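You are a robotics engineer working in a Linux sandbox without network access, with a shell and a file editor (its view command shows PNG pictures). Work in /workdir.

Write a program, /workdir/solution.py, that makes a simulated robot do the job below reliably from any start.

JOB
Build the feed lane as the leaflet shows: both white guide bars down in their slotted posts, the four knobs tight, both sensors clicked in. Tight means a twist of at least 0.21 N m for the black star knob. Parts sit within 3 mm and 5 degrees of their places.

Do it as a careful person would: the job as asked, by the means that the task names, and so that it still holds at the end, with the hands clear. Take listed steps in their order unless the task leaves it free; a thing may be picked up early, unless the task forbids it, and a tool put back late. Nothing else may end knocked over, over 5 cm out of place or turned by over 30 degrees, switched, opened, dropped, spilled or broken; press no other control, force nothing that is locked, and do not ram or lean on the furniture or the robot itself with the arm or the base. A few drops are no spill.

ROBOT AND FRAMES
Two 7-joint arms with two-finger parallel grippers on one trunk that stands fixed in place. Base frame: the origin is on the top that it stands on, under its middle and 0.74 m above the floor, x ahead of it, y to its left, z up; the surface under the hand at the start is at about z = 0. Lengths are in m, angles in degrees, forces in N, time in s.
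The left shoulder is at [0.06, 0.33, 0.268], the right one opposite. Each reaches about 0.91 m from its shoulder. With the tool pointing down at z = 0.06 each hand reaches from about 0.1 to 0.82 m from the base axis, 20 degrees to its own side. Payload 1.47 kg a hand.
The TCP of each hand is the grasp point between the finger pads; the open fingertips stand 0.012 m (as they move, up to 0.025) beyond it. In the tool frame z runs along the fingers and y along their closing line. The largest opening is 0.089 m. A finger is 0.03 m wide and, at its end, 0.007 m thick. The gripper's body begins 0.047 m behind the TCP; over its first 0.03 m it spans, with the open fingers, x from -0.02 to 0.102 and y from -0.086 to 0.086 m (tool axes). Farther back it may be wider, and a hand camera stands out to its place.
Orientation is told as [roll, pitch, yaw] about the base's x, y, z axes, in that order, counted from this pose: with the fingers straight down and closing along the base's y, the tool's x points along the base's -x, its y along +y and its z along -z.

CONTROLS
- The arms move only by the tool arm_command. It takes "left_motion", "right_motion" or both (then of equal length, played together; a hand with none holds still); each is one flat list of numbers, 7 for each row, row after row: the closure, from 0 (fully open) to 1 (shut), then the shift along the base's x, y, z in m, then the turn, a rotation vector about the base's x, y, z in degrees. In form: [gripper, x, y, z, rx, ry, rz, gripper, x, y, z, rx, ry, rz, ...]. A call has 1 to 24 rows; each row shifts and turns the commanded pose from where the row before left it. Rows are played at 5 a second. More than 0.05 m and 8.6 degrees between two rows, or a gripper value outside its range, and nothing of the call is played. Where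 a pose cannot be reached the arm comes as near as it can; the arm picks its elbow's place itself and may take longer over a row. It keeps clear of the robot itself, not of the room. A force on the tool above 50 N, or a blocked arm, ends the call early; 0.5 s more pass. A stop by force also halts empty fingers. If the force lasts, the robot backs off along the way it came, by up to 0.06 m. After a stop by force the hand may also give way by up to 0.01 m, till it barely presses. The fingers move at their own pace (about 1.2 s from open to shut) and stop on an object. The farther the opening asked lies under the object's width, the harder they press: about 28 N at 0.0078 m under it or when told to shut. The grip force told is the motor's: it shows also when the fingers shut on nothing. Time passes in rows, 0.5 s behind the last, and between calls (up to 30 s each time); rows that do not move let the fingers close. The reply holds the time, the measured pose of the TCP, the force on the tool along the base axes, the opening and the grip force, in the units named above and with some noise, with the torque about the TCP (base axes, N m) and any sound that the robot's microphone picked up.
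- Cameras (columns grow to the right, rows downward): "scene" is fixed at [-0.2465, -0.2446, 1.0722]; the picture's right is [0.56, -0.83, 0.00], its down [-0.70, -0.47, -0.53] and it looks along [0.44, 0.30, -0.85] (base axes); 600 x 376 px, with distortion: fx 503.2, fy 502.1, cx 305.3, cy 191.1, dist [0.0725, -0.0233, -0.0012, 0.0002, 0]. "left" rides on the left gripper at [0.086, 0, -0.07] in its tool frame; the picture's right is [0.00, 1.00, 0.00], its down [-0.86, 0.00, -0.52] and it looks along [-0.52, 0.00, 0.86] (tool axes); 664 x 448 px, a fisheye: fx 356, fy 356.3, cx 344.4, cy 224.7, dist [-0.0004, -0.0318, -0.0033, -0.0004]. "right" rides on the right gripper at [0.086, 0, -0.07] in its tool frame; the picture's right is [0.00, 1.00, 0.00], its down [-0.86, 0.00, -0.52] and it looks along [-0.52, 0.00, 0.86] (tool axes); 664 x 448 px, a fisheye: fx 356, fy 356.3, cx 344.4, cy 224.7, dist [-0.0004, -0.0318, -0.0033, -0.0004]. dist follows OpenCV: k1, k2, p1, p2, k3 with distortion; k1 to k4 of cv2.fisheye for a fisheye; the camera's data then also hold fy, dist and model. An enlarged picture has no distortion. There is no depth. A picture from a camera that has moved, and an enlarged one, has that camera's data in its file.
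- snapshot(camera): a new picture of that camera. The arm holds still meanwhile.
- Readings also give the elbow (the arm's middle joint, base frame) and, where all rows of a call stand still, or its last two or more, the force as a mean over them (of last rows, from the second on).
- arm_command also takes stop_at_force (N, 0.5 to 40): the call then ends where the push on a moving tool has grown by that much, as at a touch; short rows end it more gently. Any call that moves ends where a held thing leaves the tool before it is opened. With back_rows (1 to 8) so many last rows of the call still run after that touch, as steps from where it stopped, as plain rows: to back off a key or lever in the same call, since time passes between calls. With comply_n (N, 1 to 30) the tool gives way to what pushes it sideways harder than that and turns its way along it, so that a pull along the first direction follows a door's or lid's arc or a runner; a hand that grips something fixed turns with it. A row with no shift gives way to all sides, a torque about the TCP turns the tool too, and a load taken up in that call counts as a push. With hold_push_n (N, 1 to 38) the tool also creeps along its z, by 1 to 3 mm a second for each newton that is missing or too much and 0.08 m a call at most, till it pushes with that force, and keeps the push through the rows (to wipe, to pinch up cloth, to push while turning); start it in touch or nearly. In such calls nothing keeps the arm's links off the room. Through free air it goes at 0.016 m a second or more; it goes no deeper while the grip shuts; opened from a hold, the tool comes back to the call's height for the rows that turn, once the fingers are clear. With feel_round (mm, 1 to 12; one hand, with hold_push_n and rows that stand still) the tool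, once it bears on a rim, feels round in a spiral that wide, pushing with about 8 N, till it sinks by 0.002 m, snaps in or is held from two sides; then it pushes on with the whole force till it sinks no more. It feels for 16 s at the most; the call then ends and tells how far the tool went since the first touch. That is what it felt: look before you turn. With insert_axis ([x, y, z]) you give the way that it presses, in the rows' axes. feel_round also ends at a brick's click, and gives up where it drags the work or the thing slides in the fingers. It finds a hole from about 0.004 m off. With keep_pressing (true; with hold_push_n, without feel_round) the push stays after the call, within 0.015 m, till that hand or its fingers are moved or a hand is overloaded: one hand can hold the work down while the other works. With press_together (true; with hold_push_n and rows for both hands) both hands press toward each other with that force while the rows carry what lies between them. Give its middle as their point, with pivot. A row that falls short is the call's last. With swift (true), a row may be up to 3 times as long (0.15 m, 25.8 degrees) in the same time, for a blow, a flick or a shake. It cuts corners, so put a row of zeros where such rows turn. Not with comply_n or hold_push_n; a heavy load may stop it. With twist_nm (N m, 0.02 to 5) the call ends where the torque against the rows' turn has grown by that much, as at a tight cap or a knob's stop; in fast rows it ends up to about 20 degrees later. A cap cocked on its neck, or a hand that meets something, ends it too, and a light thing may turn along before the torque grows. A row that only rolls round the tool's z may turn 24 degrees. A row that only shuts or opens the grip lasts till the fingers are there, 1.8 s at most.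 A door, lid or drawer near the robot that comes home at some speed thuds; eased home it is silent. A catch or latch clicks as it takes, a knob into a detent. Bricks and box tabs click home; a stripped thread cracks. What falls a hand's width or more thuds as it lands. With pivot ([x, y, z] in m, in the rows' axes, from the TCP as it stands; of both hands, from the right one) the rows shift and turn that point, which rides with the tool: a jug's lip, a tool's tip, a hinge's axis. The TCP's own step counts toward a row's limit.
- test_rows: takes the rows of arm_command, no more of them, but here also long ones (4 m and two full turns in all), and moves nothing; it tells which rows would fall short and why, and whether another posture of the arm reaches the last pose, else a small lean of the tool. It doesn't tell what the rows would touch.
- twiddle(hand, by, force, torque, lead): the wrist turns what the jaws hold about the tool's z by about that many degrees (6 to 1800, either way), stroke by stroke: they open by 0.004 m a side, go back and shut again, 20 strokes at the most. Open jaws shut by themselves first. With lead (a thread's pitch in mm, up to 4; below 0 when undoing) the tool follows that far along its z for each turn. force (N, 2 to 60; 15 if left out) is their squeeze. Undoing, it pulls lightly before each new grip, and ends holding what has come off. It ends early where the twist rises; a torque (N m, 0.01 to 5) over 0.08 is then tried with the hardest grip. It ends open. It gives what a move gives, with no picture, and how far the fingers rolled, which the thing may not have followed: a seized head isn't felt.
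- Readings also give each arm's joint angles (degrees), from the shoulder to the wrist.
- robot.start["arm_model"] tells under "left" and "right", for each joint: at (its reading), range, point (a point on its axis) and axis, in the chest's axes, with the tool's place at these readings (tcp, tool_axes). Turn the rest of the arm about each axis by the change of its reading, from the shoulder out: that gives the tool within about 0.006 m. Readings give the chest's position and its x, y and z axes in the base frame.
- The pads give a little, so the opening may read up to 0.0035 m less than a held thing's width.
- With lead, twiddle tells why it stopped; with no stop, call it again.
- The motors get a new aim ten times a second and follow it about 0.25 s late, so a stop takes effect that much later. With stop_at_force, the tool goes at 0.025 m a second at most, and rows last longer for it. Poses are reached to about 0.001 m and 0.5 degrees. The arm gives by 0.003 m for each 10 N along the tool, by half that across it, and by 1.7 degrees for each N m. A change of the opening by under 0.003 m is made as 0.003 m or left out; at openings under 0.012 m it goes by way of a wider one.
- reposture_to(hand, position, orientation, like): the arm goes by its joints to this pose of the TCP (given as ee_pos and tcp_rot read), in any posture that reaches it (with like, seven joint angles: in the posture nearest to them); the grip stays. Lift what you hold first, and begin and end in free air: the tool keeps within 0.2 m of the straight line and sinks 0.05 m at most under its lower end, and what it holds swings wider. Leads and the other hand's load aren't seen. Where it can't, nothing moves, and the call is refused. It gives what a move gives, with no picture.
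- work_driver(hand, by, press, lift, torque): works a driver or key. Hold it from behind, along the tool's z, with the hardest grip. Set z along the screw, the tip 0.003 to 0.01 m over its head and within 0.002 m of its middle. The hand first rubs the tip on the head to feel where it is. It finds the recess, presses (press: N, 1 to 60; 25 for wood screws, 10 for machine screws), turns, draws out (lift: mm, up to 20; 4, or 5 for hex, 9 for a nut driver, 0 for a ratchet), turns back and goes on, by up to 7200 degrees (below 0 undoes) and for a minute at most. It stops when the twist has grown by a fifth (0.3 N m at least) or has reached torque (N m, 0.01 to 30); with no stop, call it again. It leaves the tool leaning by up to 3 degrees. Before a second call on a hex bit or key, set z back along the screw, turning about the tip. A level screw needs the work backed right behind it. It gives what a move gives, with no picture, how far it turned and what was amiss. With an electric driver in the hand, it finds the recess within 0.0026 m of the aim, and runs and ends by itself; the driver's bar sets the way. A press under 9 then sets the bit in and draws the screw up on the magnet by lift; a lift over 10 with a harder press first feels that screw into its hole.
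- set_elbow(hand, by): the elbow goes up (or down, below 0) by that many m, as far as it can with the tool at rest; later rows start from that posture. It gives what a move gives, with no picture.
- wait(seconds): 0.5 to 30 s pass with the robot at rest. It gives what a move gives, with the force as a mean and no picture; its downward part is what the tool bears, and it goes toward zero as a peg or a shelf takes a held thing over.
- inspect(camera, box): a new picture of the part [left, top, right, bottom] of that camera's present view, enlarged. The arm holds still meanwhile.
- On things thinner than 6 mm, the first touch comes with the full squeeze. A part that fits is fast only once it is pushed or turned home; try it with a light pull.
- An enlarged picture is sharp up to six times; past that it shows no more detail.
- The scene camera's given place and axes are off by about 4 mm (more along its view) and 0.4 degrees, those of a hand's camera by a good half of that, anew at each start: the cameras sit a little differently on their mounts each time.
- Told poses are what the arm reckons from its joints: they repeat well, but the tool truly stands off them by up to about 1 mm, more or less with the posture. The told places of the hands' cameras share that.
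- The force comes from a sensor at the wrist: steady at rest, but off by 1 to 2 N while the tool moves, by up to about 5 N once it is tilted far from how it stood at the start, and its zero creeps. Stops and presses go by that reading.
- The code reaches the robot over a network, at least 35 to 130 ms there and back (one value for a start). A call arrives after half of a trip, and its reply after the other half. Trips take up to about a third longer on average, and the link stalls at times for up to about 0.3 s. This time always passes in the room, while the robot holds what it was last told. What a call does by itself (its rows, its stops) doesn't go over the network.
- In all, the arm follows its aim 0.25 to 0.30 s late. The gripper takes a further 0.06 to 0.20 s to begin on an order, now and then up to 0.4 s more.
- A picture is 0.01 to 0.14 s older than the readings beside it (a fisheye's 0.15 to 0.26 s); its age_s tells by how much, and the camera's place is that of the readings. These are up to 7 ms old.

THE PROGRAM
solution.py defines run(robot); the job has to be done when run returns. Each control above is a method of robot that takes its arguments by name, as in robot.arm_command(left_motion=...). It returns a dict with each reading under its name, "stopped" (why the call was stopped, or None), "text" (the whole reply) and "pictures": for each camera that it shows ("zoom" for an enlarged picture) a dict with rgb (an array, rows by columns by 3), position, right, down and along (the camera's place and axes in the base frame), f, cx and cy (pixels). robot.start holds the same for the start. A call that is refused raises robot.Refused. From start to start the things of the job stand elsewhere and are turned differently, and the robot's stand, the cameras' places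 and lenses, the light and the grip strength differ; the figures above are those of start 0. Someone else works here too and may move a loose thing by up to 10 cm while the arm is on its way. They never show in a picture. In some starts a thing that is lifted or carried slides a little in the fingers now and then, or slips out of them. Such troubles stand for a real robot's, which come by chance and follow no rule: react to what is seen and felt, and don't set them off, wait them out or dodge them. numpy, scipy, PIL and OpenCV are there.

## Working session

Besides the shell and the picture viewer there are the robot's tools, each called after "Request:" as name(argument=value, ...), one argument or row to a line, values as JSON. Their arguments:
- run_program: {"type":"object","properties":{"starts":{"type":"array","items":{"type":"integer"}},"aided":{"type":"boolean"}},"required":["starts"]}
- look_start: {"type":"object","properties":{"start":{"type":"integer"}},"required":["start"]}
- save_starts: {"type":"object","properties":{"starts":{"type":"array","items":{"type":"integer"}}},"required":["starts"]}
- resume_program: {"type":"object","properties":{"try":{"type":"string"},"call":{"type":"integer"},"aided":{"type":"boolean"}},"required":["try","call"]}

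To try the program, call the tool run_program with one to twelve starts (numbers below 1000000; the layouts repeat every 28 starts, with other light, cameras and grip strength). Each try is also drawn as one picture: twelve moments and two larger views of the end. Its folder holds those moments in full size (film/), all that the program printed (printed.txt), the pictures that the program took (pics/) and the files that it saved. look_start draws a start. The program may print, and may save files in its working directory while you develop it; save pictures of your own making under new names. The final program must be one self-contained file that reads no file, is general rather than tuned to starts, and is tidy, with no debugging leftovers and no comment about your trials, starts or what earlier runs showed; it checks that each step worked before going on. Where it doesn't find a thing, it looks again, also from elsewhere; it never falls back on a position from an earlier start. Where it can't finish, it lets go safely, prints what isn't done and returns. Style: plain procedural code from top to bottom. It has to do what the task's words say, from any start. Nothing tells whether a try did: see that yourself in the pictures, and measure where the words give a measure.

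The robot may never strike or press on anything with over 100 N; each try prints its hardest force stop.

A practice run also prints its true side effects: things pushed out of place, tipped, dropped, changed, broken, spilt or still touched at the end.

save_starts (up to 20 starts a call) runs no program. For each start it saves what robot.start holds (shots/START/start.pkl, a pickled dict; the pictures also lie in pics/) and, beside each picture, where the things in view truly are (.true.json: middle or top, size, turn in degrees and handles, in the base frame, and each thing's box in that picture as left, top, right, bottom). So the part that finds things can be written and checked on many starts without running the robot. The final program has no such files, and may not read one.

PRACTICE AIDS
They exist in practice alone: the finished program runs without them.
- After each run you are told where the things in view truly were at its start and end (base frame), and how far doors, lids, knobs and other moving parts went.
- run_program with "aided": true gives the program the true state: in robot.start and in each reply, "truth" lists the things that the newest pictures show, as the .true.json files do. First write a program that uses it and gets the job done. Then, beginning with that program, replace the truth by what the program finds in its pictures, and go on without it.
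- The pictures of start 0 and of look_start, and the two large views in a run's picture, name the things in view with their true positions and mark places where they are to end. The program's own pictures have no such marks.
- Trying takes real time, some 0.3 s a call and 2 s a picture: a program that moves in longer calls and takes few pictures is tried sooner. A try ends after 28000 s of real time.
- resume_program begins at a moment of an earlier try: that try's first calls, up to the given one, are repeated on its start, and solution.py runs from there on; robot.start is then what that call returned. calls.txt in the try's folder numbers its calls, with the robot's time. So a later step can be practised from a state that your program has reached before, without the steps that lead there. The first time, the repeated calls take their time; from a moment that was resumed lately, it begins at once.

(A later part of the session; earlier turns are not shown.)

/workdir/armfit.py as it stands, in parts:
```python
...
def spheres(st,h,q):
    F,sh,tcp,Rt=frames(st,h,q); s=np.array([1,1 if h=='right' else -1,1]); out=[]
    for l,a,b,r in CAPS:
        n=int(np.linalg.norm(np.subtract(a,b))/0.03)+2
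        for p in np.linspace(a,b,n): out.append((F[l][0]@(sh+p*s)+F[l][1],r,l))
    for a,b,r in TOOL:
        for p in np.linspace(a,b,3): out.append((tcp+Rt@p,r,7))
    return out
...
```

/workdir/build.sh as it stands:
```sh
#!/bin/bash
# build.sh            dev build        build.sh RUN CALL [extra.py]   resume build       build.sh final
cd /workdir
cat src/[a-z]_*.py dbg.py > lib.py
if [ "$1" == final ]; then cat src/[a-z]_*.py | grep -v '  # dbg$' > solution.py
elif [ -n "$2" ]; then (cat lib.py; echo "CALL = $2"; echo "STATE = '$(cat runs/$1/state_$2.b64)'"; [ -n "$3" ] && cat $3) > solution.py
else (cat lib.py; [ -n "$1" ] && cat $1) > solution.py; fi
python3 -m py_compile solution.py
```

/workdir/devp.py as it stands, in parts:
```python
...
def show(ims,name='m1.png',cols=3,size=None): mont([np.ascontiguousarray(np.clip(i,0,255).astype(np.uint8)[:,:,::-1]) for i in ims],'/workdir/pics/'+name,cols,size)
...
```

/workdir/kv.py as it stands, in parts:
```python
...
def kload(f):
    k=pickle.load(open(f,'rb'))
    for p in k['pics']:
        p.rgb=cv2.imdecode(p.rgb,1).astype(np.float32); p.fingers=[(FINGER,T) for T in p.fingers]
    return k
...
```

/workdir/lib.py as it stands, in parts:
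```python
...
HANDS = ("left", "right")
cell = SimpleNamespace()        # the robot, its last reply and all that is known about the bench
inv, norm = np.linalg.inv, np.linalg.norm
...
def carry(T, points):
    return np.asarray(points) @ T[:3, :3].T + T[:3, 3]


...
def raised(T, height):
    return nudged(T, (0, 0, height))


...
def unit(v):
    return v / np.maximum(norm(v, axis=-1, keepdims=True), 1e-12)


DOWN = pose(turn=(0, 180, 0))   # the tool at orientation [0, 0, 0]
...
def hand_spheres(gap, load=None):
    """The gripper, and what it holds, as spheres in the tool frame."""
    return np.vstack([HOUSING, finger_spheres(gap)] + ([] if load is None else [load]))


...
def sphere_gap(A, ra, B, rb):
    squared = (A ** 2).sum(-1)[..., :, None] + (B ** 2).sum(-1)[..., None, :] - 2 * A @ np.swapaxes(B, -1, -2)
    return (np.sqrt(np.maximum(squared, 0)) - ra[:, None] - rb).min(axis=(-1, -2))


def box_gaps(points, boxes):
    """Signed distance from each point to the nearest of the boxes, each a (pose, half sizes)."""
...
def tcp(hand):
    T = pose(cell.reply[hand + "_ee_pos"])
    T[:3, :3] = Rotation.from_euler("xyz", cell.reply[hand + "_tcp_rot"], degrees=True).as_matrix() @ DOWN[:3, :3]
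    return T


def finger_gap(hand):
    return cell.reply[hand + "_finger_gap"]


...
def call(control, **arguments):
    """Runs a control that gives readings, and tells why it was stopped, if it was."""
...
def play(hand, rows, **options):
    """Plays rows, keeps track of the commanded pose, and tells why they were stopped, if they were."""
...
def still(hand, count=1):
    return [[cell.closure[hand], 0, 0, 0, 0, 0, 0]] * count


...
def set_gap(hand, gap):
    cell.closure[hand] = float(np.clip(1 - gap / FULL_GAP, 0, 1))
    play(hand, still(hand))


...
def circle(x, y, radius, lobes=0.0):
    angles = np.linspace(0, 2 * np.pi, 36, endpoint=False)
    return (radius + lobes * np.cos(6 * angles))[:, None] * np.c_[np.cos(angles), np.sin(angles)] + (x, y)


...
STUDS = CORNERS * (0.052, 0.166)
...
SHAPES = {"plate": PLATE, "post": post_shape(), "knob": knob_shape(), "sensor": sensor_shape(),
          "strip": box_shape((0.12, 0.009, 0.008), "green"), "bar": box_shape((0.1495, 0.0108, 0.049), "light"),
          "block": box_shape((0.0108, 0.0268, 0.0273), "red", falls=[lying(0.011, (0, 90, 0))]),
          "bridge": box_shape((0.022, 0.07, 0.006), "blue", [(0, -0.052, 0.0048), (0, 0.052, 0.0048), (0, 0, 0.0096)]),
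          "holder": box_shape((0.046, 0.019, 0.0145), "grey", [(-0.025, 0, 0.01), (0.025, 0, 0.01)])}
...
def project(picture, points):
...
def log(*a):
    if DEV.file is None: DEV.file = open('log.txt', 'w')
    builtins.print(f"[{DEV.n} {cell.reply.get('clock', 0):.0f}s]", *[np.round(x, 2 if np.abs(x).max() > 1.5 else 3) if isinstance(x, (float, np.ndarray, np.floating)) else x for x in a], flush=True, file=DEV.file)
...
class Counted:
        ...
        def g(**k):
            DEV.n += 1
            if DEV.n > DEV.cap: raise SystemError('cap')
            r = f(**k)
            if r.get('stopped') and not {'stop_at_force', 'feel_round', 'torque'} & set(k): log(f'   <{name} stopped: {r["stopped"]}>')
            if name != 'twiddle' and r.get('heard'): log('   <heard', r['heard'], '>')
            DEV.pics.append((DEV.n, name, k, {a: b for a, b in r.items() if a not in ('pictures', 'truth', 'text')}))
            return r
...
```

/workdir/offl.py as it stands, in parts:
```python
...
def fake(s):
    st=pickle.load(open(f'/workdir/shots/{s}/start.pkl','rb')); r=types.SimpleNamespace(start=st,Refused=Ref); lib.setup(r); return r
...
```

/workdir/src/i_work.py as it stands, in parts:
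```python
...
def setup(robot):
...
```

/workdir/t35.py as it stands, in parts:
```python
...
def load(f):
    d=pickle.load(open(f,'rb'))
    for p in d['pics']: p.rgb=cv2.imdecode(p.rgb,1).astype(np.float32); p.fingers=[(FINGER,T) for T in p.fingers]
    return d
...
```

```bash
cd /workdir && cat rs.py | head -30; cat > t72.py <<'EOF'
from kv import *
from rs import restore
c=pickle.load(open('/workdir/runs/028_start56/calls.pkl','rb'))
for n,name,k,r in c:
    if 281<=n<=284:
        print(n,name,{a:(np.array(b).reshape(-1,7) if 'motion' in a else b) for a,b in k.items()})
        h='right'
        print('   ',r.get(h+'_ee_pos'),r.get(h+'_tcp_rot'),r.get(h+'_wrist_force'),r.get(h+'_torque'),r.get(h+'_finger_gap'),r.get('stopped'))
fake(0)
r=[x for x in c if x[0]==283][0][3]
cell.reply=r; T=tcp('right'); g=hand_spheres(finger_gap('right')); 
for dz in (0,-0.004,-0.0075):
  P=carry(raised(T,dz),g[:,:3])
  d=norm(P[:,None]-cell.mast[:,:3],axis=2)-g[:,3:4]-cell.mast[:,3]
  for i,j in zip(*np.unravel_index(np.argsort(d,axis=None)[:3],d.shape)): print(dz,g[i],P[i],cell.mast[j],d[i,j])
k=kload(glob.glob('runs/028_start56/k_0282*')[0])
for p in k['parts']:
    print(p['kind'],p['pose'][:3,3],(box_gaps(P,[(p['pose'],SHAPES[p['kind']].half)])-g[:,3]).min().round(4))
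print(k['plate'][:3,3])
EOF
OMP_NUM_THREADS=1 python3 t72.py; OMP_NUM_THREADS=1 python3 kv.py 028_start56 282 294
```

```text
from kv import *
import zlib,base64,re
def restore(run,n,hold=None):
    s=int(run.split('start')[1]); fake(s%28 if s%28<14 else 0)
    cs=sorted(int(re.findall(r'state_(\d+)',f)[0]) for f in glob.glob(f'runs/{run}/state_*.b64')); c=max(x for x in cs if x<=n)
    st=pickle.loads(zlib.decompress(base64.b64decode(open(f'runs/{run}/state_{c}.b64').read()))); lens=cell.lens; vars(cell).update(st)
    cell.arms={h:build_arm2(h) for h in HANDS}
    C={c[0]:c for c in pickle.load(open(f'runs/{run}/calls.pkl','rb'))}
    while 'left_ee_pos' not in C[n][3]: n-=1
    cell.reply=C[n][3]; cell.aim={h:tcp(h) for h in HANDS}
    if hold:
        h,kind=hold; p=min(loose(kind),key=lambda p:norm(p.pose[:2,3]-tcp(h)[:2,3])); cell.held[h]=p
        p.grasp=min(seat_grasps(kind),key=lambda g:apart(p.pose@g.tool,tcp(h))[1]); p.grip=inv(p.grasp.tool)
    return C
281 arm_command {'right_motion': array([[0.448, 0.   , 0.   , 0.   , 0.   , 0.   , 0.   ]])}
    [0.1186, 0.0708, 0.2163] [0.1, -29.9, -120.1] [0.4, -0.7, 2.1] [0.23, -0.02, -0.06] 0.049 None
282 snapshot {'camera': 'right'}
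    None None None None None None
283 arm_command {'right_motion': array([[ 0.448, -0.009, -0.014, -0.   ,  0.003,  0.031,  0.013],
       [ 0.448,  0.   ,  0.   , -0.025,  0.   ,  0.   ,  0.   ],
       [ 0.448,  0.   ,  0.   , -0.025,  0.   ,  0.   ,  0.   ],
       [ 0.448,  0.   ,  0.   , -0.025,  0.   ,  0.   ,  0.   ],
       [ 0.448,  0.   ,  0.   , -0.025,  0.   , -0.   , -0.   ],
       [ 0.448,  0.   ,  0.   , -0.025,  0.   ,  0.   ,  0.   ],
       [ 0.448,  0.   ,  0.   ,  0.   ,  0.   ,  0.   ,  0.   ]])}
    [0.1097, 0.0569, 0.0979] [0.4, -30.3, -120.2] [0.4, -0.5, 2.3] [0.2, -0.02, -0.05] 0.049 stopped in row 7 (right hand): the force on the tool passed its limit at 50 N (the readings are from after the stop); the commanded pose is now the measured one
284 arm_command {'left_motion': array([[0.667, 0.   , 0.   , 0.   , 0.   , 0.   , 0.   ],
       [0.667, 0.   , 0.   , 0.   , 0.   , 0.   , 0.   ],
       [0.667, 0.   , 0.   , 0.   , 0.   , 0.   , 0.   ],
       [0.667, 0.   , 0.   , 0.   , 0.   , 0.   , 0.   ]])}
    [0.1098, 0.0571, 0.0988] [0.2, -30.2, -120.2] [0.1, -0.6, 2.4] [0.22, -0.07, -0.04] 0.049 None
0 [-0.012 -0.028  0.019  0.004] [0.076 0.054 0.087] [0.064 0.017 0.102 0.012] 0.02554698495139349
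0 [-0.009 -0.031  0.012  0.007] [0.076 0.061 0.092] [0.064 0.017 0.102 0.012] 0.027699615188253954
0 [-0.012 -0.028  0.019  0.004] [0.076 0.054 0.087] [0.055 0.017 0.102 0.012] 0.028827837351571215
-0.004 [-0.012 -0.028  0.019  0.004] [0.076 0.054 0.083] [0.064 0.017 0.102 0.012] 0.027141434810259126
-0.004 [-0.009 -0.031  0.012  0.007] [0.076 0.061 0.088] [0.064 0.017 0.102 0.012] 0.02870271696449152
-0.004 [-0.012 -0.028  0.019  0.004] [0.076 0.054 0.083] [0.055 0.017 0.102 0.012] 0.03030823237525115
-0.0075 [-0.012 -0.028  0.019  0.004] [0.076 0.054 0.08 ] [0.064 0.017 0.102 0.012] 0.028786559226480064
-0.0075 [-0.009 -0.031  0.012  0.007] [0.076 0.061 0.085] [0.064 0.017 0.102 0.012] 0.029835040153383705
-0.0075 [-0.009 -0.032  0.004  0.007] [0.078 0.064 0.092] [0.064 0.017 0.102 0.012] 0.031356079503620196
bar [0.233 0.434 0.049] 0.2421
bridge [0.427 0.612 0.006] 0.4513
block [0.235 0.036 0.038] 0.0593
post [0.112 0.492 0.052] 0.2921
post [0.395 0.532 0.052] 0.3993
knob [0.014 0.474 0.012] 0.3222
knob [0.216 0.594 0.012] 0.4109
strip [0.215 0.201 0.019] 0.0722
holder [0.395 0.021 0.014] 0.1946
post [0.385 0.111 0.052] 0.1789
knob [0.094 0.029 0.012] 0.0471
bar [ 0.34  -0.069  0.049] 0.0994
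strip [0.255 0.201 0.019] 0.0946
knob [ 0.264 -0.12   0.012] 0.1828
bridge [ 0.493 -0.204  0.006] 0.3672
post [ 0.263 -0.287  0.052] 0.3099
sensor [ 0.099 -0.123  0.013] 0.1423
sensor [ 0.37  -0.176  0.013] 0.2785
[0.235 0.201 0.   ]
[(448, 664, 3), (448, 664, 3)]
```

View /workdir/pics/m1.png

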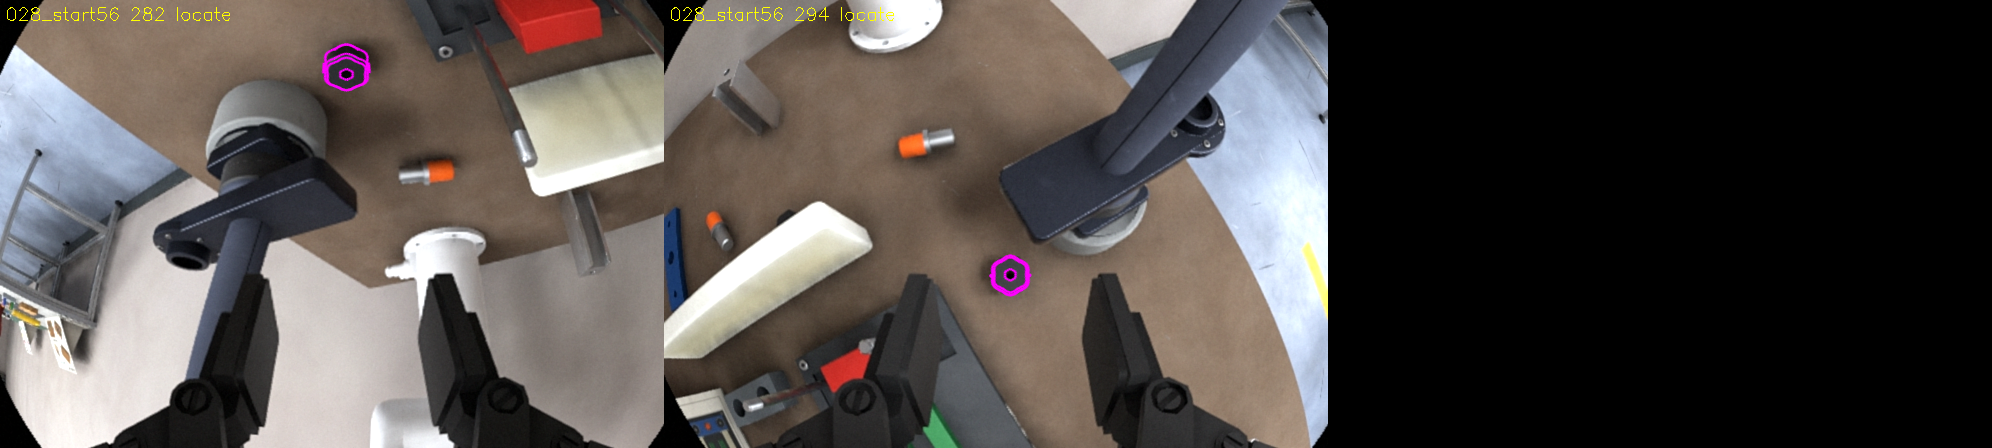

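```bash
cd /workdir && cat > t72.py <<'EOF'
from kv import *
fake(0)
for run,n,h,kn in (('028_start56',283,'right','0282'),('028_start69',196,'left','0195'),('028_start69',450,'right','0448')):
  c=pickle.load(open(f'/workdir/runs/{run}/calls.pkl','rb'))
  r=[x for x in c if x[0]==n][0][3]
  cell.reply=r; T=tcp(h); g=hand_spheres(finger_gap(h)); k=kload(glob.glob(f'runs/{run}/k_{kn}*')[0])
  P=carry(T,g[:,:3])
  for s in STUDS:
    pts=carry(k['plate'],[(*s,z) for z in np.linspace(0.02,0.141,60)])
    d=norm(P[:,None]-pts,axis=2)-g[:,3:4]-0.004
    i,j=np.unravel_index(np.argmin(d),d.shape)
    if d[i,j]<0.04: print(run,n,'stud',pts[j],'tool frame',carry(inv(T),pts[j]),'sphere',g[i],d[i,j].round(4))
  for p in k['parts']:
    d=box_gaps(P,[(p['pose'],SHAPES[p['kind']].half)])-g[:,3]
    if d.min()<0.03: print('   ',p['kind'],d.min().round(4),g[d.argmin()])
  for hh in HANDS:
    S=cell.arms[hh].spheres[cell.arms[hh].links==0]; print('   col',hh,sphere_gap(P,g[:,3],S[:,:3],S[:,3]).round(4))
  print('   low',P[np.argmin(P[:,2]-g[:,3])],(P[:,2]-g[:,3]).min())
EOF
OMP_NUM_THREADS=1 python3 t72.py; grep -n "def set_plate" -A22 src/f_find.py
```

```text
028_start56 283 stud [0.183 0.035 0.133] tool frame [-0.002  0.075 -0.038] sphere [ 0.     0.049 -0.039  0.016] 0.0062
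   col left 0.1228
   col right 0.2997
   low [0.086 0.071 0.075] 0.07171171339373261
028_start69 196 stud [ 0.233 -0.317  0.141] tool frame [ 0.03   0.046 -0.064] sphere [ 0.     0.033 -0.067  0.023] 0.0055
    sensor 0.0269 [ 0.004 -0.036  0.016  0.004]
   col left 0.493
   col right 0.0375
   low [ 0.189 -0.268  0.045] 0.04135380930167118
028_start69 450 stud [ 0.233 -0.317  0.088] tool frame [ 0.043  0.087 -0.038] sphere [ 0.     0.051 -0.04   0.016] 0.0363
    post 0.0186 [ 0.     0.051 -0.061  0.016]
    sensor 0.0078 [ 0.012 -0.031  0.018  0.004]
   col left 0.4619
   col right 0.0207
   low [ 0.149 -0.252  0.005] 0.0013884669578477847
214:def set_plate(T):
215-    x, y = T[:2, 3]
216-    cell.plate = flat(x, y, 0, np.degrees(np.arctan(T[1, 0] / T[0, 0])))
217-    cell.bench = np.array([(x - 0.37, y - 0.65), (x + 0.43, y + 0.65)])
218-    cell.wall_x, cell.wall_y = x + 0.445, y - 0.695
219-    cell.leaflet = pose((x + 0.227, y, 0), (0, 29.5, 0)) @ pose((0.07, 0, 0.158))
220-    cell.fixed = [(cell.leaflet, LEAFLET.half), (raised(cell.plate, PLATE_TOP / 2), PLATE.half * (1, 1, 0.5))]
221-    cell.fixed += [(cell.plate @ pose((*c, STUD_TOP / 2)), np.array([0.004, 0.004, STUD_TOP / 2])) for c in STUDS]
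222-
223-
224-def solve_mount(pictures):
225-    """How the camera truly sits on its mount, and where the plate is, from pictures of the plate
226-    that were taken with the hand turned different ways."""
227-    def expected(values, picture):
228-        return picture.pose @ inv(pose(values[:3], values[3:6])) @ inv(picture.pose) @ \
229-            nudged(cell.plate, (*values[6:8], 0), (0, 0, values[8]))
230-
231-    def misfit(values):
232-        errors = [values[:3] / 0.003, values[3:6] / 0.25]
233-        for picture, T in fits:
234-            below, E = picture.pose[:3, 3] * (1, 1, 0), expected(values, picture)
235-            errors += [(carry(E @ inv(T), below) - below) / 0.0003, turn_between(T, E) / 0.06]
236-        return np.concatenate(errors)
```

```bash
cd /workdir && cat > e17.py <<'EOF'
def real_run(robot):
    setup(robot)
    cam = robot.start["pictures"]["scene"]; eye = np.array(cam["position"]); out = []
    at = np.array([0.33, 0.12, 0.40]); v = unit(at - eye); z = unit(np.cross((0, 0, 1), v))
    for name, x, gaps in (("x", v, (0.0888, 0.065, 0.049, 0.035, 0.02, 0)), ("y", np.cross(v, z), (0.049,)), ("y2", -np.cross(v, z), (0.049,))):
        T = np.eye(4); T[:3, :3] = np.array([x, np.cross(z, x), z]).T; T[:3, 3] = at + 0.05 * z
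        angles = Rotation.from_matrix(T[:3, :3] @ DOWN[:3, :3].T).as_euler("xyz", degrees=True)
        try:
            call("reposture_to", hand="right", position=T[:3, 3].tolist(), orientation=angles.tolist())
        except Exception as e:
            log(name, e); continue
        cell.aim["right"] = tcp("right")
        for g in gaps:
            set_gap("right", g); play("right", still("right", 4))
            d = at - eye; u = [cam["cx"] + cam["f"] * (d @ cam["right"]) / (d @ cam["along"]), cam["cy"] + cam["f"] * (d @ cam["down"]) / (d @ cam["along"])]
            p = robot.inspect(camera="scene", box=[int(u[0] - 62), int(u[1] - 62), int(u[0] + 62), int(u[1] + 62)])["pictures"]["zoom"]
            out.append((name, finger_gap("right"), tcp("right"), p))
    pickle.dump(out, open("hand.pkl", "wb"))
EOF
./build.sh e17.py
```

```text
(no output)
```

Request:
run_program(
  starts=[0],
)

```text
start 0: the program ran to its end; ended at 31 s after 27 calls; force stops 0; side effects: none; picture: runs/029_start0/film.png
truly, at the start (base frame, m): green slide strip middle [0.367, 0.18, 0.008], turned -90.0 degrees; white guide bar middle [0.233, 0.433, 0.05], turned 2.0 degrees; blue bridge middle [0.428, 0.612, 0.006], turned 104.0 degrees; green slide strip middle [0.417, 0.207, 0.008], turned -85.0 degrees; white guide bar middle [0.269, -0.054, 0.05], turned -8.0 degrees; blue bridge middle [0.494, -0.204, 0.006], turned 174.0 degrees; slotted post middle [0.112, 0.492, 0.052], turned -124.0 degrees; slotted post middle [0.395, 0.532, 0.052], turned -27.0 degrees; slotted post middle [0.264, -0.287, 0.052], turned -108.0 degrees; slotted post middle [0.123, 0.104, 0.052], turned -118.0 degrees; red stop block middle [0.293, 0.515, 0.028], turned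 156.0 degrees; orange sensor middle [0.098, -0.124, 0.013], turned -19.0 degrees; orange sensor middle [0.37, -0.177, 0.013], turned -68.0 degrees; black star knob middle [0.015, 0.475, 0.012], turned 2.0 degrees; black star knob middle [0.216, 0.593, 0.012], turned -120.0 degrees; black star knob middle [0.093, 0.027, 0.012], turned 155.0 degrees
truly, at the end (base frame, m): green slide strip middle [0.367, 0.18, 0.008], turned -90.0 degrees; white guide bar middle [0.233, 0.433, 0.05], turned 2.0 degrees; blue bridge middle [0.428, 0.612, 0.006], turned 104.0 degrees; green slide strip middle [0.417, 0.207, 0.008], turned -85.0 degrees; white guide bar middle [0.269, -0.054, 0.05], turned -8.0 degrees; blue bridge middle [0.494, -0.204, 0.006], turned 174.0 degrees; slotted post middle [0.112, 0.492, 0.052], turned -124.0 degrees; slotted post middle [0.395, 0.532, 0.052], turned -27.0 degrees; slotted post middle [0.264, -0.287, 0.052], turned -108.0 degrees; slotted post middle [0.123, 0.104, 0.052], turned -118.0 degrees; red stop block middle [0.293, 0.515, 0.028], turned 156.0 degrees; orange sensor middle [0.098, -0.124, 0.013], turned -19.0 degrees; orange sensor middle [0.37, -0.177, 0.013], turned -68.0 degrees; black star knob middle [0.015, 0.475, 0.012], turned 2.0 degrees; black star knob middle [0.216, 0.593, 0.012], turned -120.0 degrees; black star knob middle [0.093, 0.027, 0.012], turned 155.0 degrees
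0 said; 27 calls;  []
```

```bash
cd /workdir && cat runs/029_start0/log.txt; cat > t73.py <<'EOF'
from kv import *
out=pickle.load(open('runs/029_start0/hand.pkl','rb')); ims=[]
for name,gap,T,p in out:
    P=np.eye(4); P[:3]=np.array([p['right'],p['down'],p['along'],p['position']]).T
    pic=SimpleNamespace(pose=P,f=np.array([p['f']]*2),middle=np.array([p['cx'],p['cy']]),fisheye=None)
    im=np.clip(255*(np.array(p['rgb'])/255)**0.55,0,255).astype(np.uint8).copy()
    for s in hand_spheres(gap):
        c=carry(T,s[:3]); u=project(pic,c); r=s[3]*p['f']/((c-P[:3,3])@P[:3,2])
        cv2.circle(im,(int(u[0]*16),int(u[1]*16)),int(r*16),(255,0,255),1,cv2.LINE_AA,4)
    cv2.putText(im,f'{name} {gap}',(5,20),0,0.6,(255,255,0),1); ims.append(im)
print(ims[0].shape); show(ims,'m1.png',3)
EOF
OMP_NUM_THREADS=1 python3 t73.py
```

```text
[27 31s] end 20 s real 1 s cpu
(377, 600, 3)
```

View /workdir/pics/m1.png

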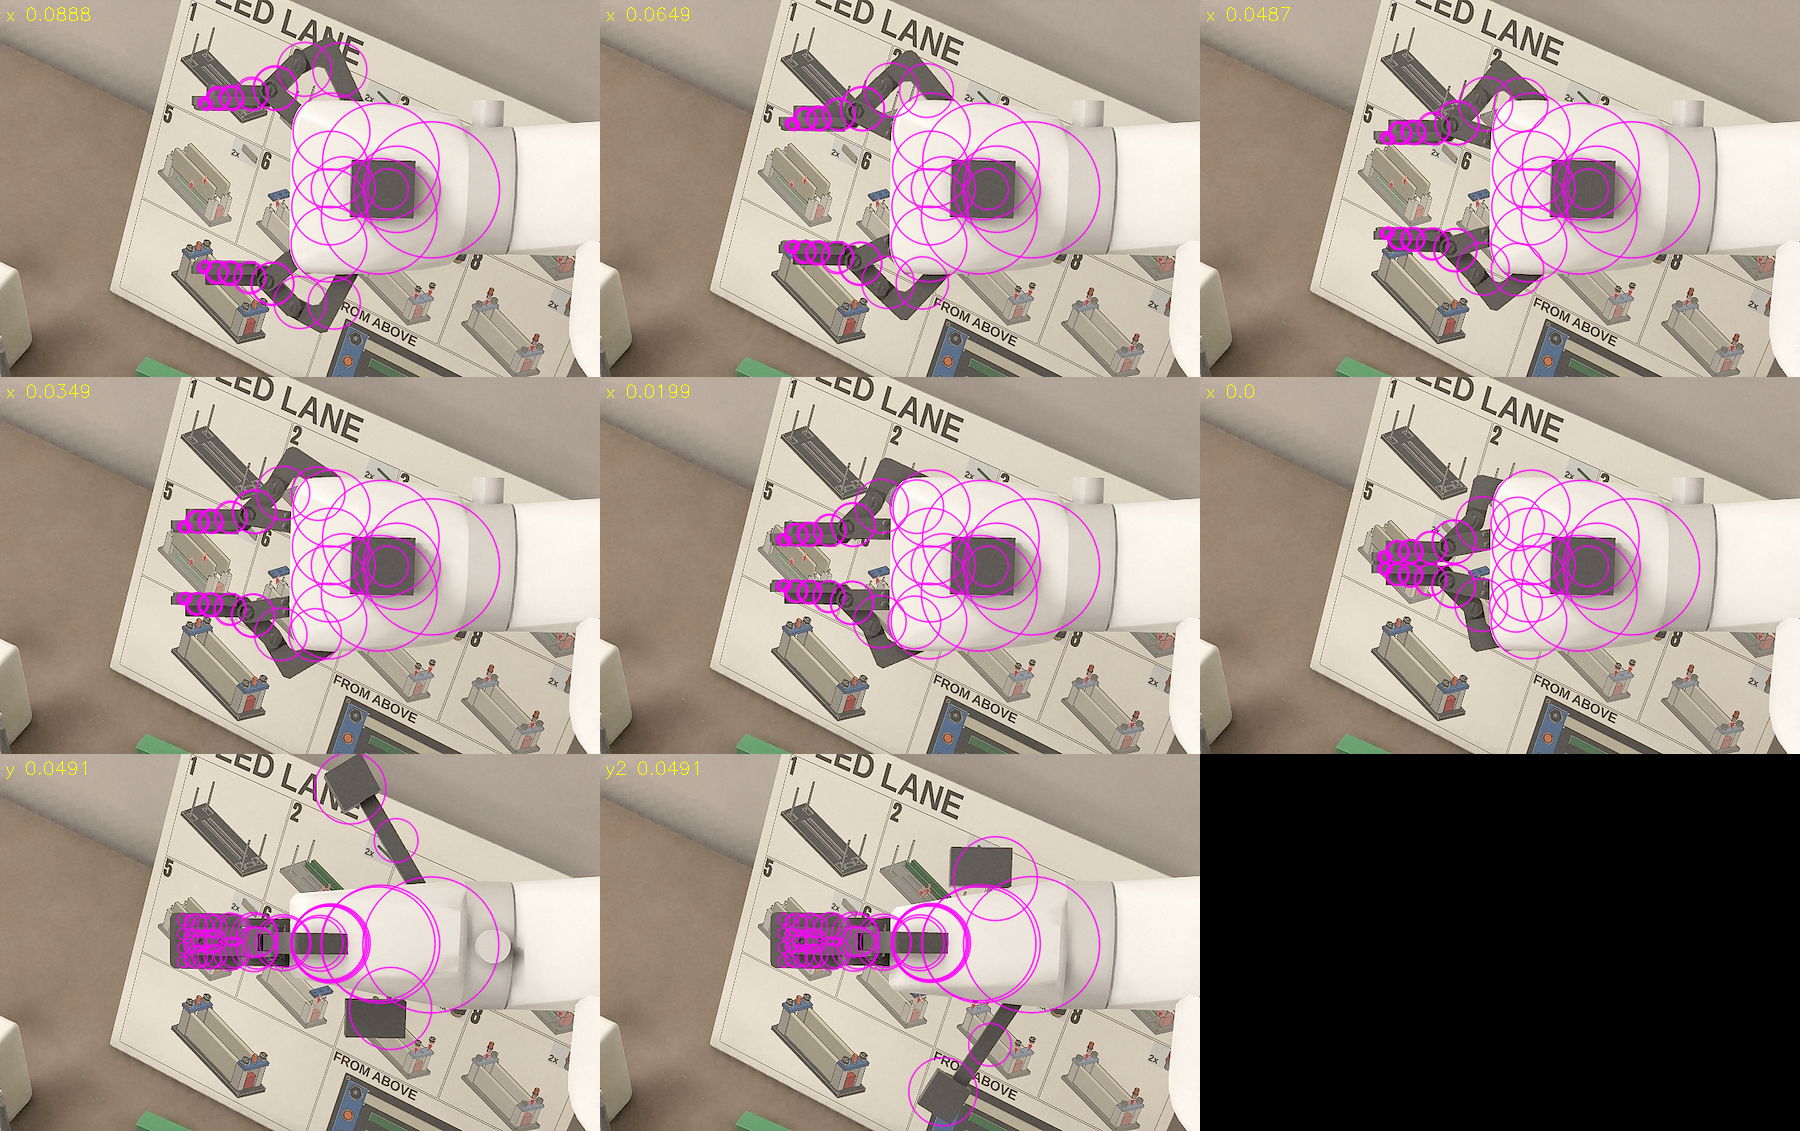

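```bash
cd /workdir && cat > t73.py <<'EOF'
from kv import *
out=pickle.load(open('runs/029_start0/hand.pkl','rb')); ims=[]
S=4500
for name,gap,T,p in out:
    P=np.eye(4); P[:3]=np.array([p['right'],p['down'],p['along'],p['position']]).T
    pic=SimpleNamespace(pose=P,f=np.array([p['f']]*2),middle=np.array([p['cx'],p['cy']]),fisheye=None)
    zs=np.arange(-0.10,0.035,1/S); ys=np.arange(-0.03,0.095,1/S) if name=='x' else np.arange(-0.06,0.065,1/S)
    Z,Y=np.meshgrid(zs,ys); pts=np.dstack([0*Y,Y,Z]) if name=='x' else np.dstack([Y,0*Y,Z])
    off=np.array([0,float(os.environ.get('DY',0)),float(os.environ.get('DZ',0))])
    px=project(pic,carry(T,(pts+off).reshape(-1,3))).reshape(*Y.shape,2).astype(np.float32)
    im=cv2.remap(np.clip(255*(np.array(p['rgb'])/255)**0.5,0,255).astype(np.uint8),px,None,cv2.INTER_CUBIC)
    f=lambda z,y:(int((z-zs[0])*S),int((y-ys[0])*S))
    for v in range(-100,100,10):
        cv2.line(im,f(v/1000,-1),f(v/1000,1),(0,200,255) if v%50 else (0,0,255),1); cv2.line(im,f(-1,v/1000),f(1,v/1000),(0,200,255) if v%50 else (0,0,255),1)
    for s in hand_spheres(gap):
        cv2.circle(im,f(s[2],s[1] if name=='x' else s[0]),int(s[3]*S),(255,0,255),1,cv2.LINE_AA)
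    cv2.putText(im,f'{name} {gap}',(5,20),0,0.6,(255,0,0),2); ims.append(im)
show(ims[:6] if not os.environ.get('SIDE') else ims[6:],'m1.png',3)
EOF
DZ=0.004 DY=-0.001 OMP_NUM_THREADS=1 python3 t73.py
```

```text
(no output)
```

View /workdir/pics/m1.png

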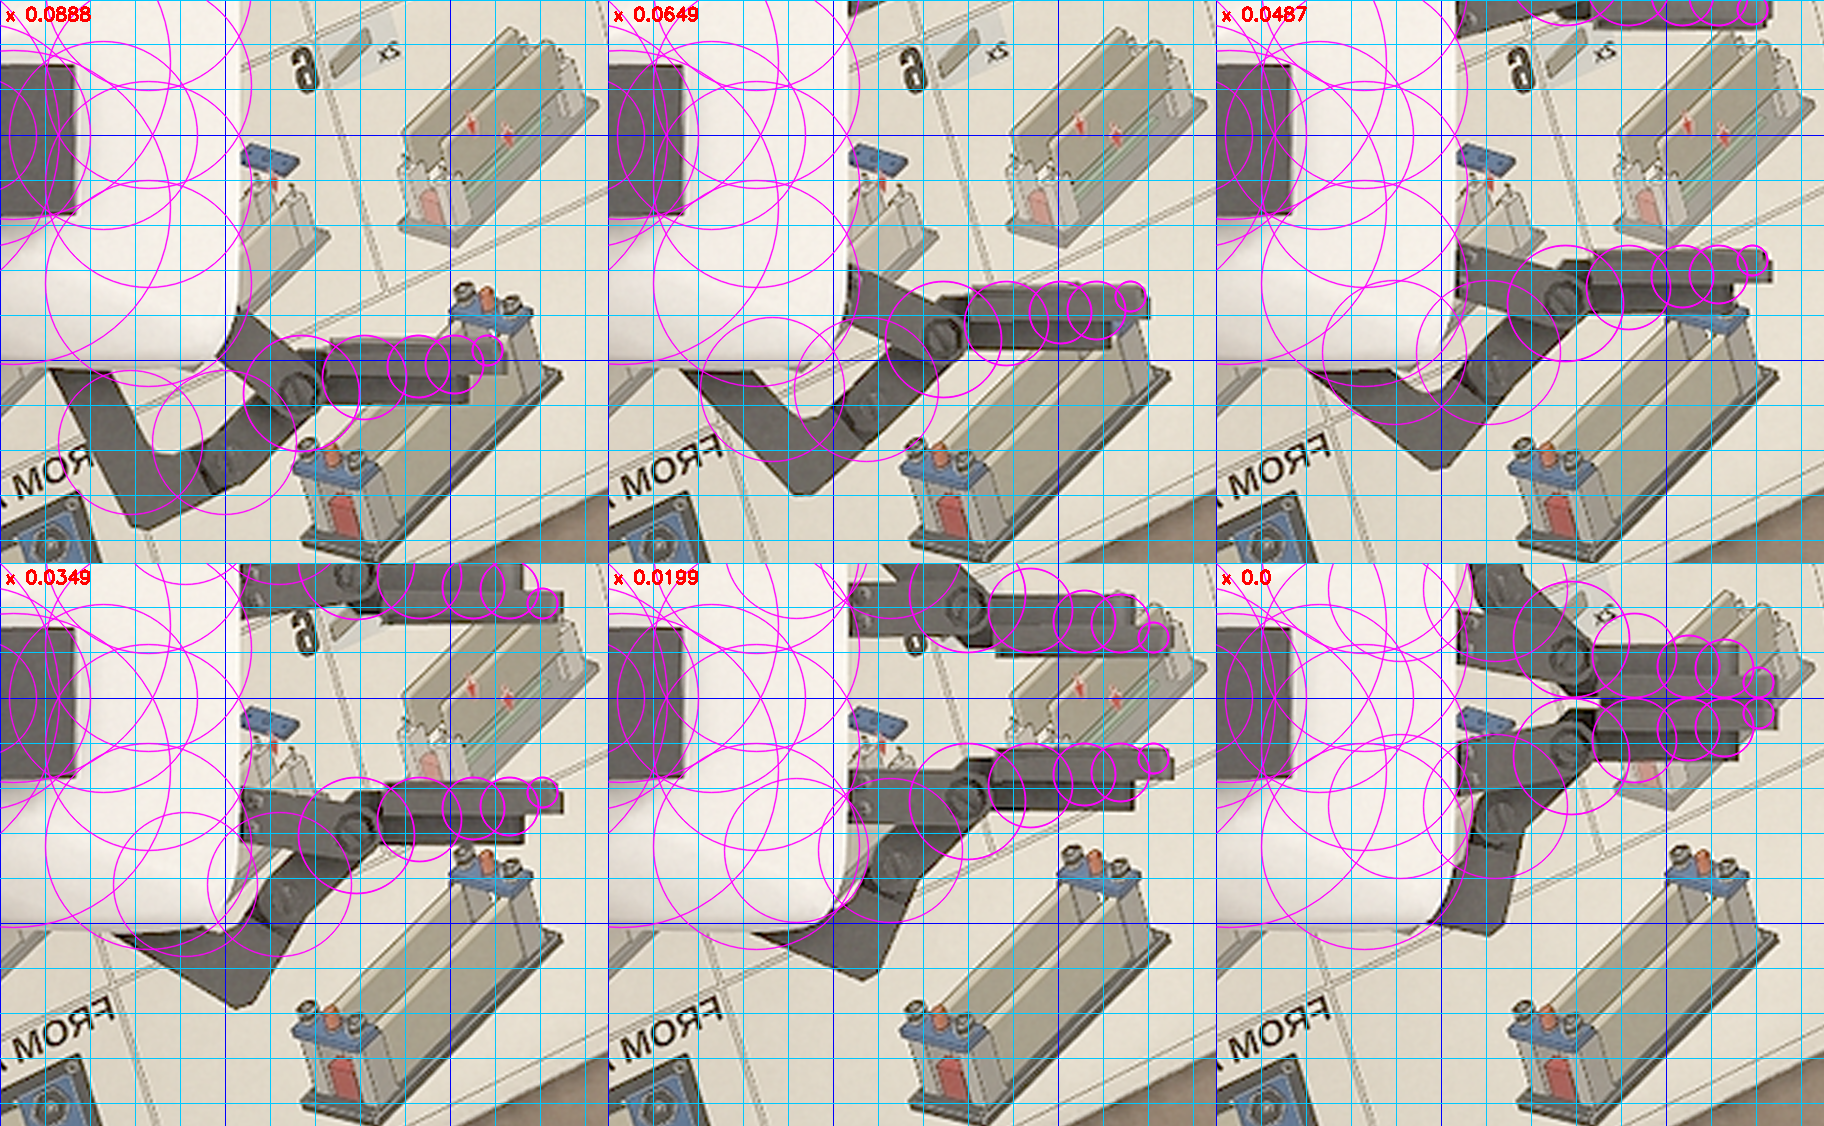

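```bash
cd /workdir && SIDE=1 DZ=0.004 DY=0 OMP_NUM_THREADS=1 python3 t73.py
```

```text
(no output)
```

View /workdir/pics/m1.png

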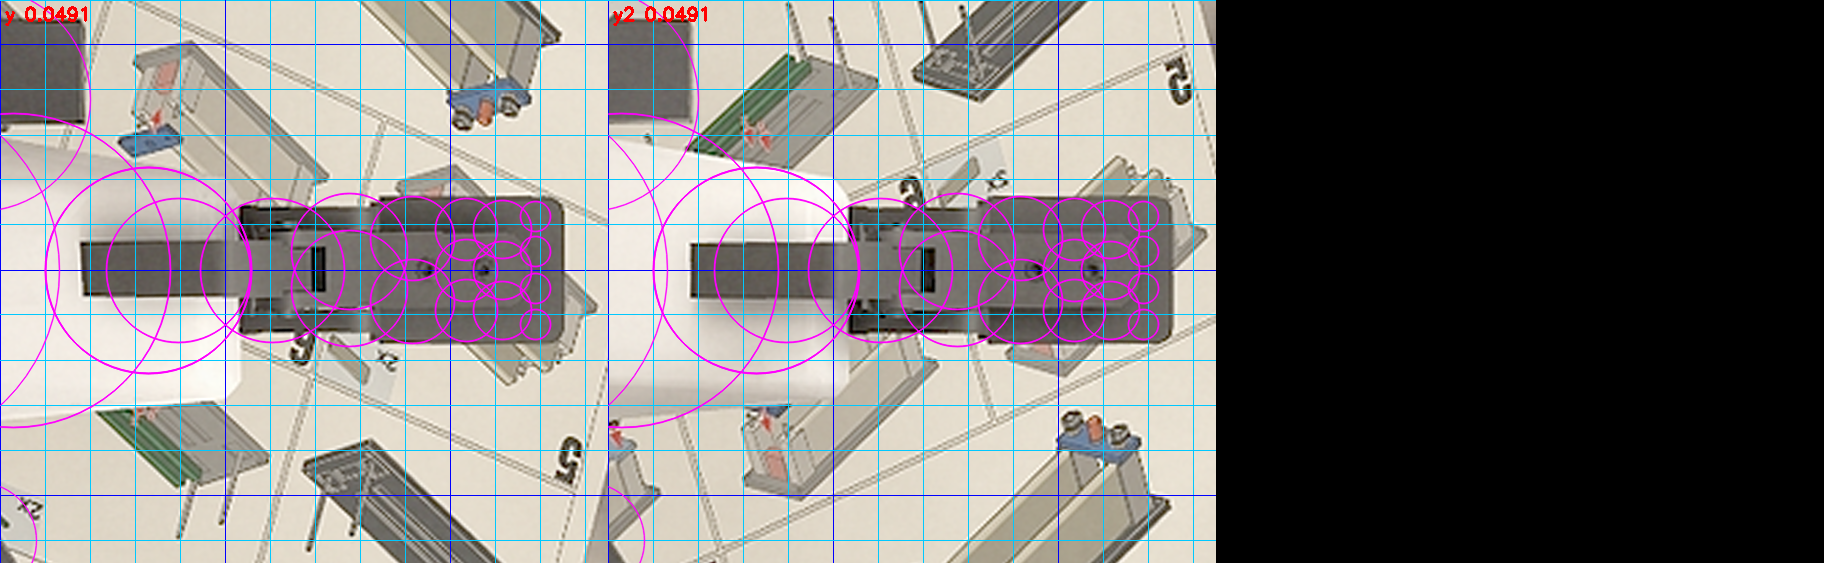

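```bash
cd /workdir && grep -l guardB *.py; grep -l "self16" *.py; f=$(grep -l guardB t*.py | tail -1); cat $f; python3 -c "
import pickle
d=pickle.load(open('guardB.pkl','rb')); print(type(d),len(d)); print(str(d)[:600])"; cat t14.py; ls -lt *.py | head -30 | awk '{print $8,$9}' | tr '\n' ' '
```

```text
t61.py
t62.py
t63.py
t64.py
t21.py
t25.py
from t62 import *
from scipy.optimize import minimize
fake(4); B=[b for b in pickle.load(open('guardB.pkl','rb')) if b[2]]
axis=cell.arms['right'].points[0]
Ts=np.array([b[0] for b in B]); gaps=np.array([b[1] for b in B]); G=np.array([hand_spheres(g) for g in gaps]); az=np.array([b[4] for b in B])
M=np.einsum('nij,nkj->nki',Ts[:,:3,:3],G[:,:,:3])+Ts[:,None,:3,3]-axis
def model(p,kn):
    col=np.vstack([beads((p[0],0,p[1]),(p[2],0,p[3]),p[4]),beads((0,0,-.265),(0,0,-.11),p[5]),beads((0,0,-.11),(0,0,0),p[6])])
    return (norm(M[:,:,None]-col[:,:3],axis=-1)-col[:,3]-(G[:,:,3]+kn*(G[:,:,3]==KNUCKLE))[...,None]).min(axis=(1,2))-SELF_ROOM
for kn in (.01,.006,.003):
    def loss(x): d=model(x/1000,kn)*1000; return np.mean(np.where(d>0,30*d,-d))
    r=minimize(loss,[17,-210,12,-190,60,54,51],method='Nelder-Mead',options=dict(maxfev=700,initial_simplex=np.array([17,-210,12,-190,60,54,51])+np.vstack([np.zeros(7),np.eye(7)*4])))
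    d=model(r.x/1000,kn)*1000; print(kn,r.x.round(1),np.percentile(d,[0,5,25,50,75,95,99,100]).round(1),(d>0).mean(),np.median(d[abs(az)<25]))
d=model(np.array([0,-.218,0,-.2,.074,.06,.05]),.01)*1000; print(np.percentile(d,[0,5,25,50,75,95,99,100]).round(1),np.median(d[abs(az)<25]))
<class 'list'> 720
[(array([[-0.43402622, -0.45309325, -0.7786705 ,  0.06953343],
       [-0.26262885,  0.89041767, -0.37172903, -0.24690589],
       [ 0.86176988,  0.0431612 , -0.50545997,  0.04      ],
       [ 0.        ,  0.        ,  0.        ,  1.        ]]), 0.0, True, 'left', 83.39487291383863), (array([[-0.0189296 , -0.84358571, -0.53666081,  0.08547994],
       [-0.84876986,  0.29724449, -0.43730476, -0.23938766],
       [ 0.52842351,  0.44722351, -0.72163684,  0.027     ],
       [ 0.        ,  0.        ,  0.        ,  1.        ]]), 0.0, True, 'left', 74.25210050793832), (array([[-0.91612107, -0.20
# offline: plan the whole job on a saved layout
from devp import *
import sys
def layout(s):
    fake(s if s<14 else 0); plate,parts=pickle.load(open(f'layouts/{s}.pkl','rb')); set_plate(plate); cell.parts=[p for p in parts if not over_plate(p.pose[:3,3])]
    for p in parts:
        p.fast=False; p.sure=True
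        if p.kind=='sensor' and s==7 and p.pose[0,3]>0.1: p.pose=flat(*p.pose[:3,3],-90)@pose(turn=(0,96,0))
        if p.kind=='sensor' and s==13 and p.pose[0,3]<0.2: p.pose=flat(*p.pose[:3,3],45.6)@pose(turn=(0,90,0))
def job(s):
    layout(s); print(s,end=' ')
    def pk(part,route): cell.cur=part; cell.sl=f"{round(slant_of(route.move.tool)) or ''}"+(f'*{route.cost:.0f}' if route.cost>2 else '')
    def fi(hand,goals,seat):
        cell.cur.pose=goals[0]; cell.cur.seat=seat; print(f'{cell.cur.kind[:2]}{hand[0].upper()}{cell.sl or ""}',end='')
        if cell.cur.kind in('knob','sensor'):
            r=plan_reach(cell.cur,*((-0.008, 0.042, (0, 15, -15, 25, -25), SWING) if cell.cur.kind=='knob' else (0.027,0))); print(f'+{r.hand[0]}'+(f'*{r.cost:.0f}' if r.cost>2 else ''),end='')
    def sd(hand,goals): cell.cur.pose=goals[0]; print(f'({cell.cur.kind[:2]}{hand[0].upper()}{cell.sl or ""}>{goals[0][0,3]:.2f},{goals[0][1,3]:.2f}{"U" if cell.cur.kind=="sensor" and goals[0][2,2]>.9 else ""})',end='')
    def dg(part,r): sh=(r.move.poses[3]-r.move.tool)[:3,3]; part.pose=nudged(part.pose,sh-.010*unit(sh)); print(f'<push {part.kind[:2]}{r.hand[0].upper()}{slant_of(r.move.tool):.0f}*{r.cost:.0f} {sh[:2]} tipz {carry(r.move.tool,(0,0,tip_reach(0)))[2]:.3f} z {r.move.tool[:3,2].round(2)} xdot {abs(r.move.tool[:3,0]@unit(sh)):.1f}>',end='')
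    lib.pick,lib.fit_in,lib.set_down,lib.shove,lib.survey,lib.log=pk,fi,sd,dg,lambda *k,**o:None,lambda *a:print('AHEAD',a[1],end=' ') if a[0]=='ahead' else None
    for kind in ORDER:
        t0=time.time()
        if kind in ('post','bar'): any(clear_ahead(kind) for _ in range(8)); print(f'[{time.time()-t0:.0f}]' if time.time()-t0>4 else '',end='')
        for _ in range(8):
            if not loose(kind) or not open_seats(kind): break
            t0=time.time()
            try: fit_next(kind)
            except Trouble as e: print('!!',e,[p.pose[:3,3] for p in loose(kind)],end=' '); break
            finally: print(f'[{time.time()-t0:.0f}]' if time.time()-t0>4 else '',end=' ',flush=True)
    print()
if __name__=='__main__':
    for s in map(int,sys.argv[1:]): job(s)
00:27 t73.py 00:26 solution.py 00:26 lib.py 00:26 e17.py 00:25 t72.py 00:24 t71.py 00:23 t70.py 23:16 t67.py 23:04 t66.py 23:00 t14.py 23:00 mklay.py 22:59 t65.py 22:57 t60.py 22:57 t57.py 22:55 t64.py 22:54 t63.py 22:54 t62.py 22:53 t61.py 22:44 e16.py 22:42 t59.py 22:41 t58.py 22:38 pv.py 21:34 p1.py 21:34 t56.py 21:29 t55.py 21:00 e15.py 20:56 t54.py 20:54 t53.py 20:50 t52.py 20:48 t50.py 
```

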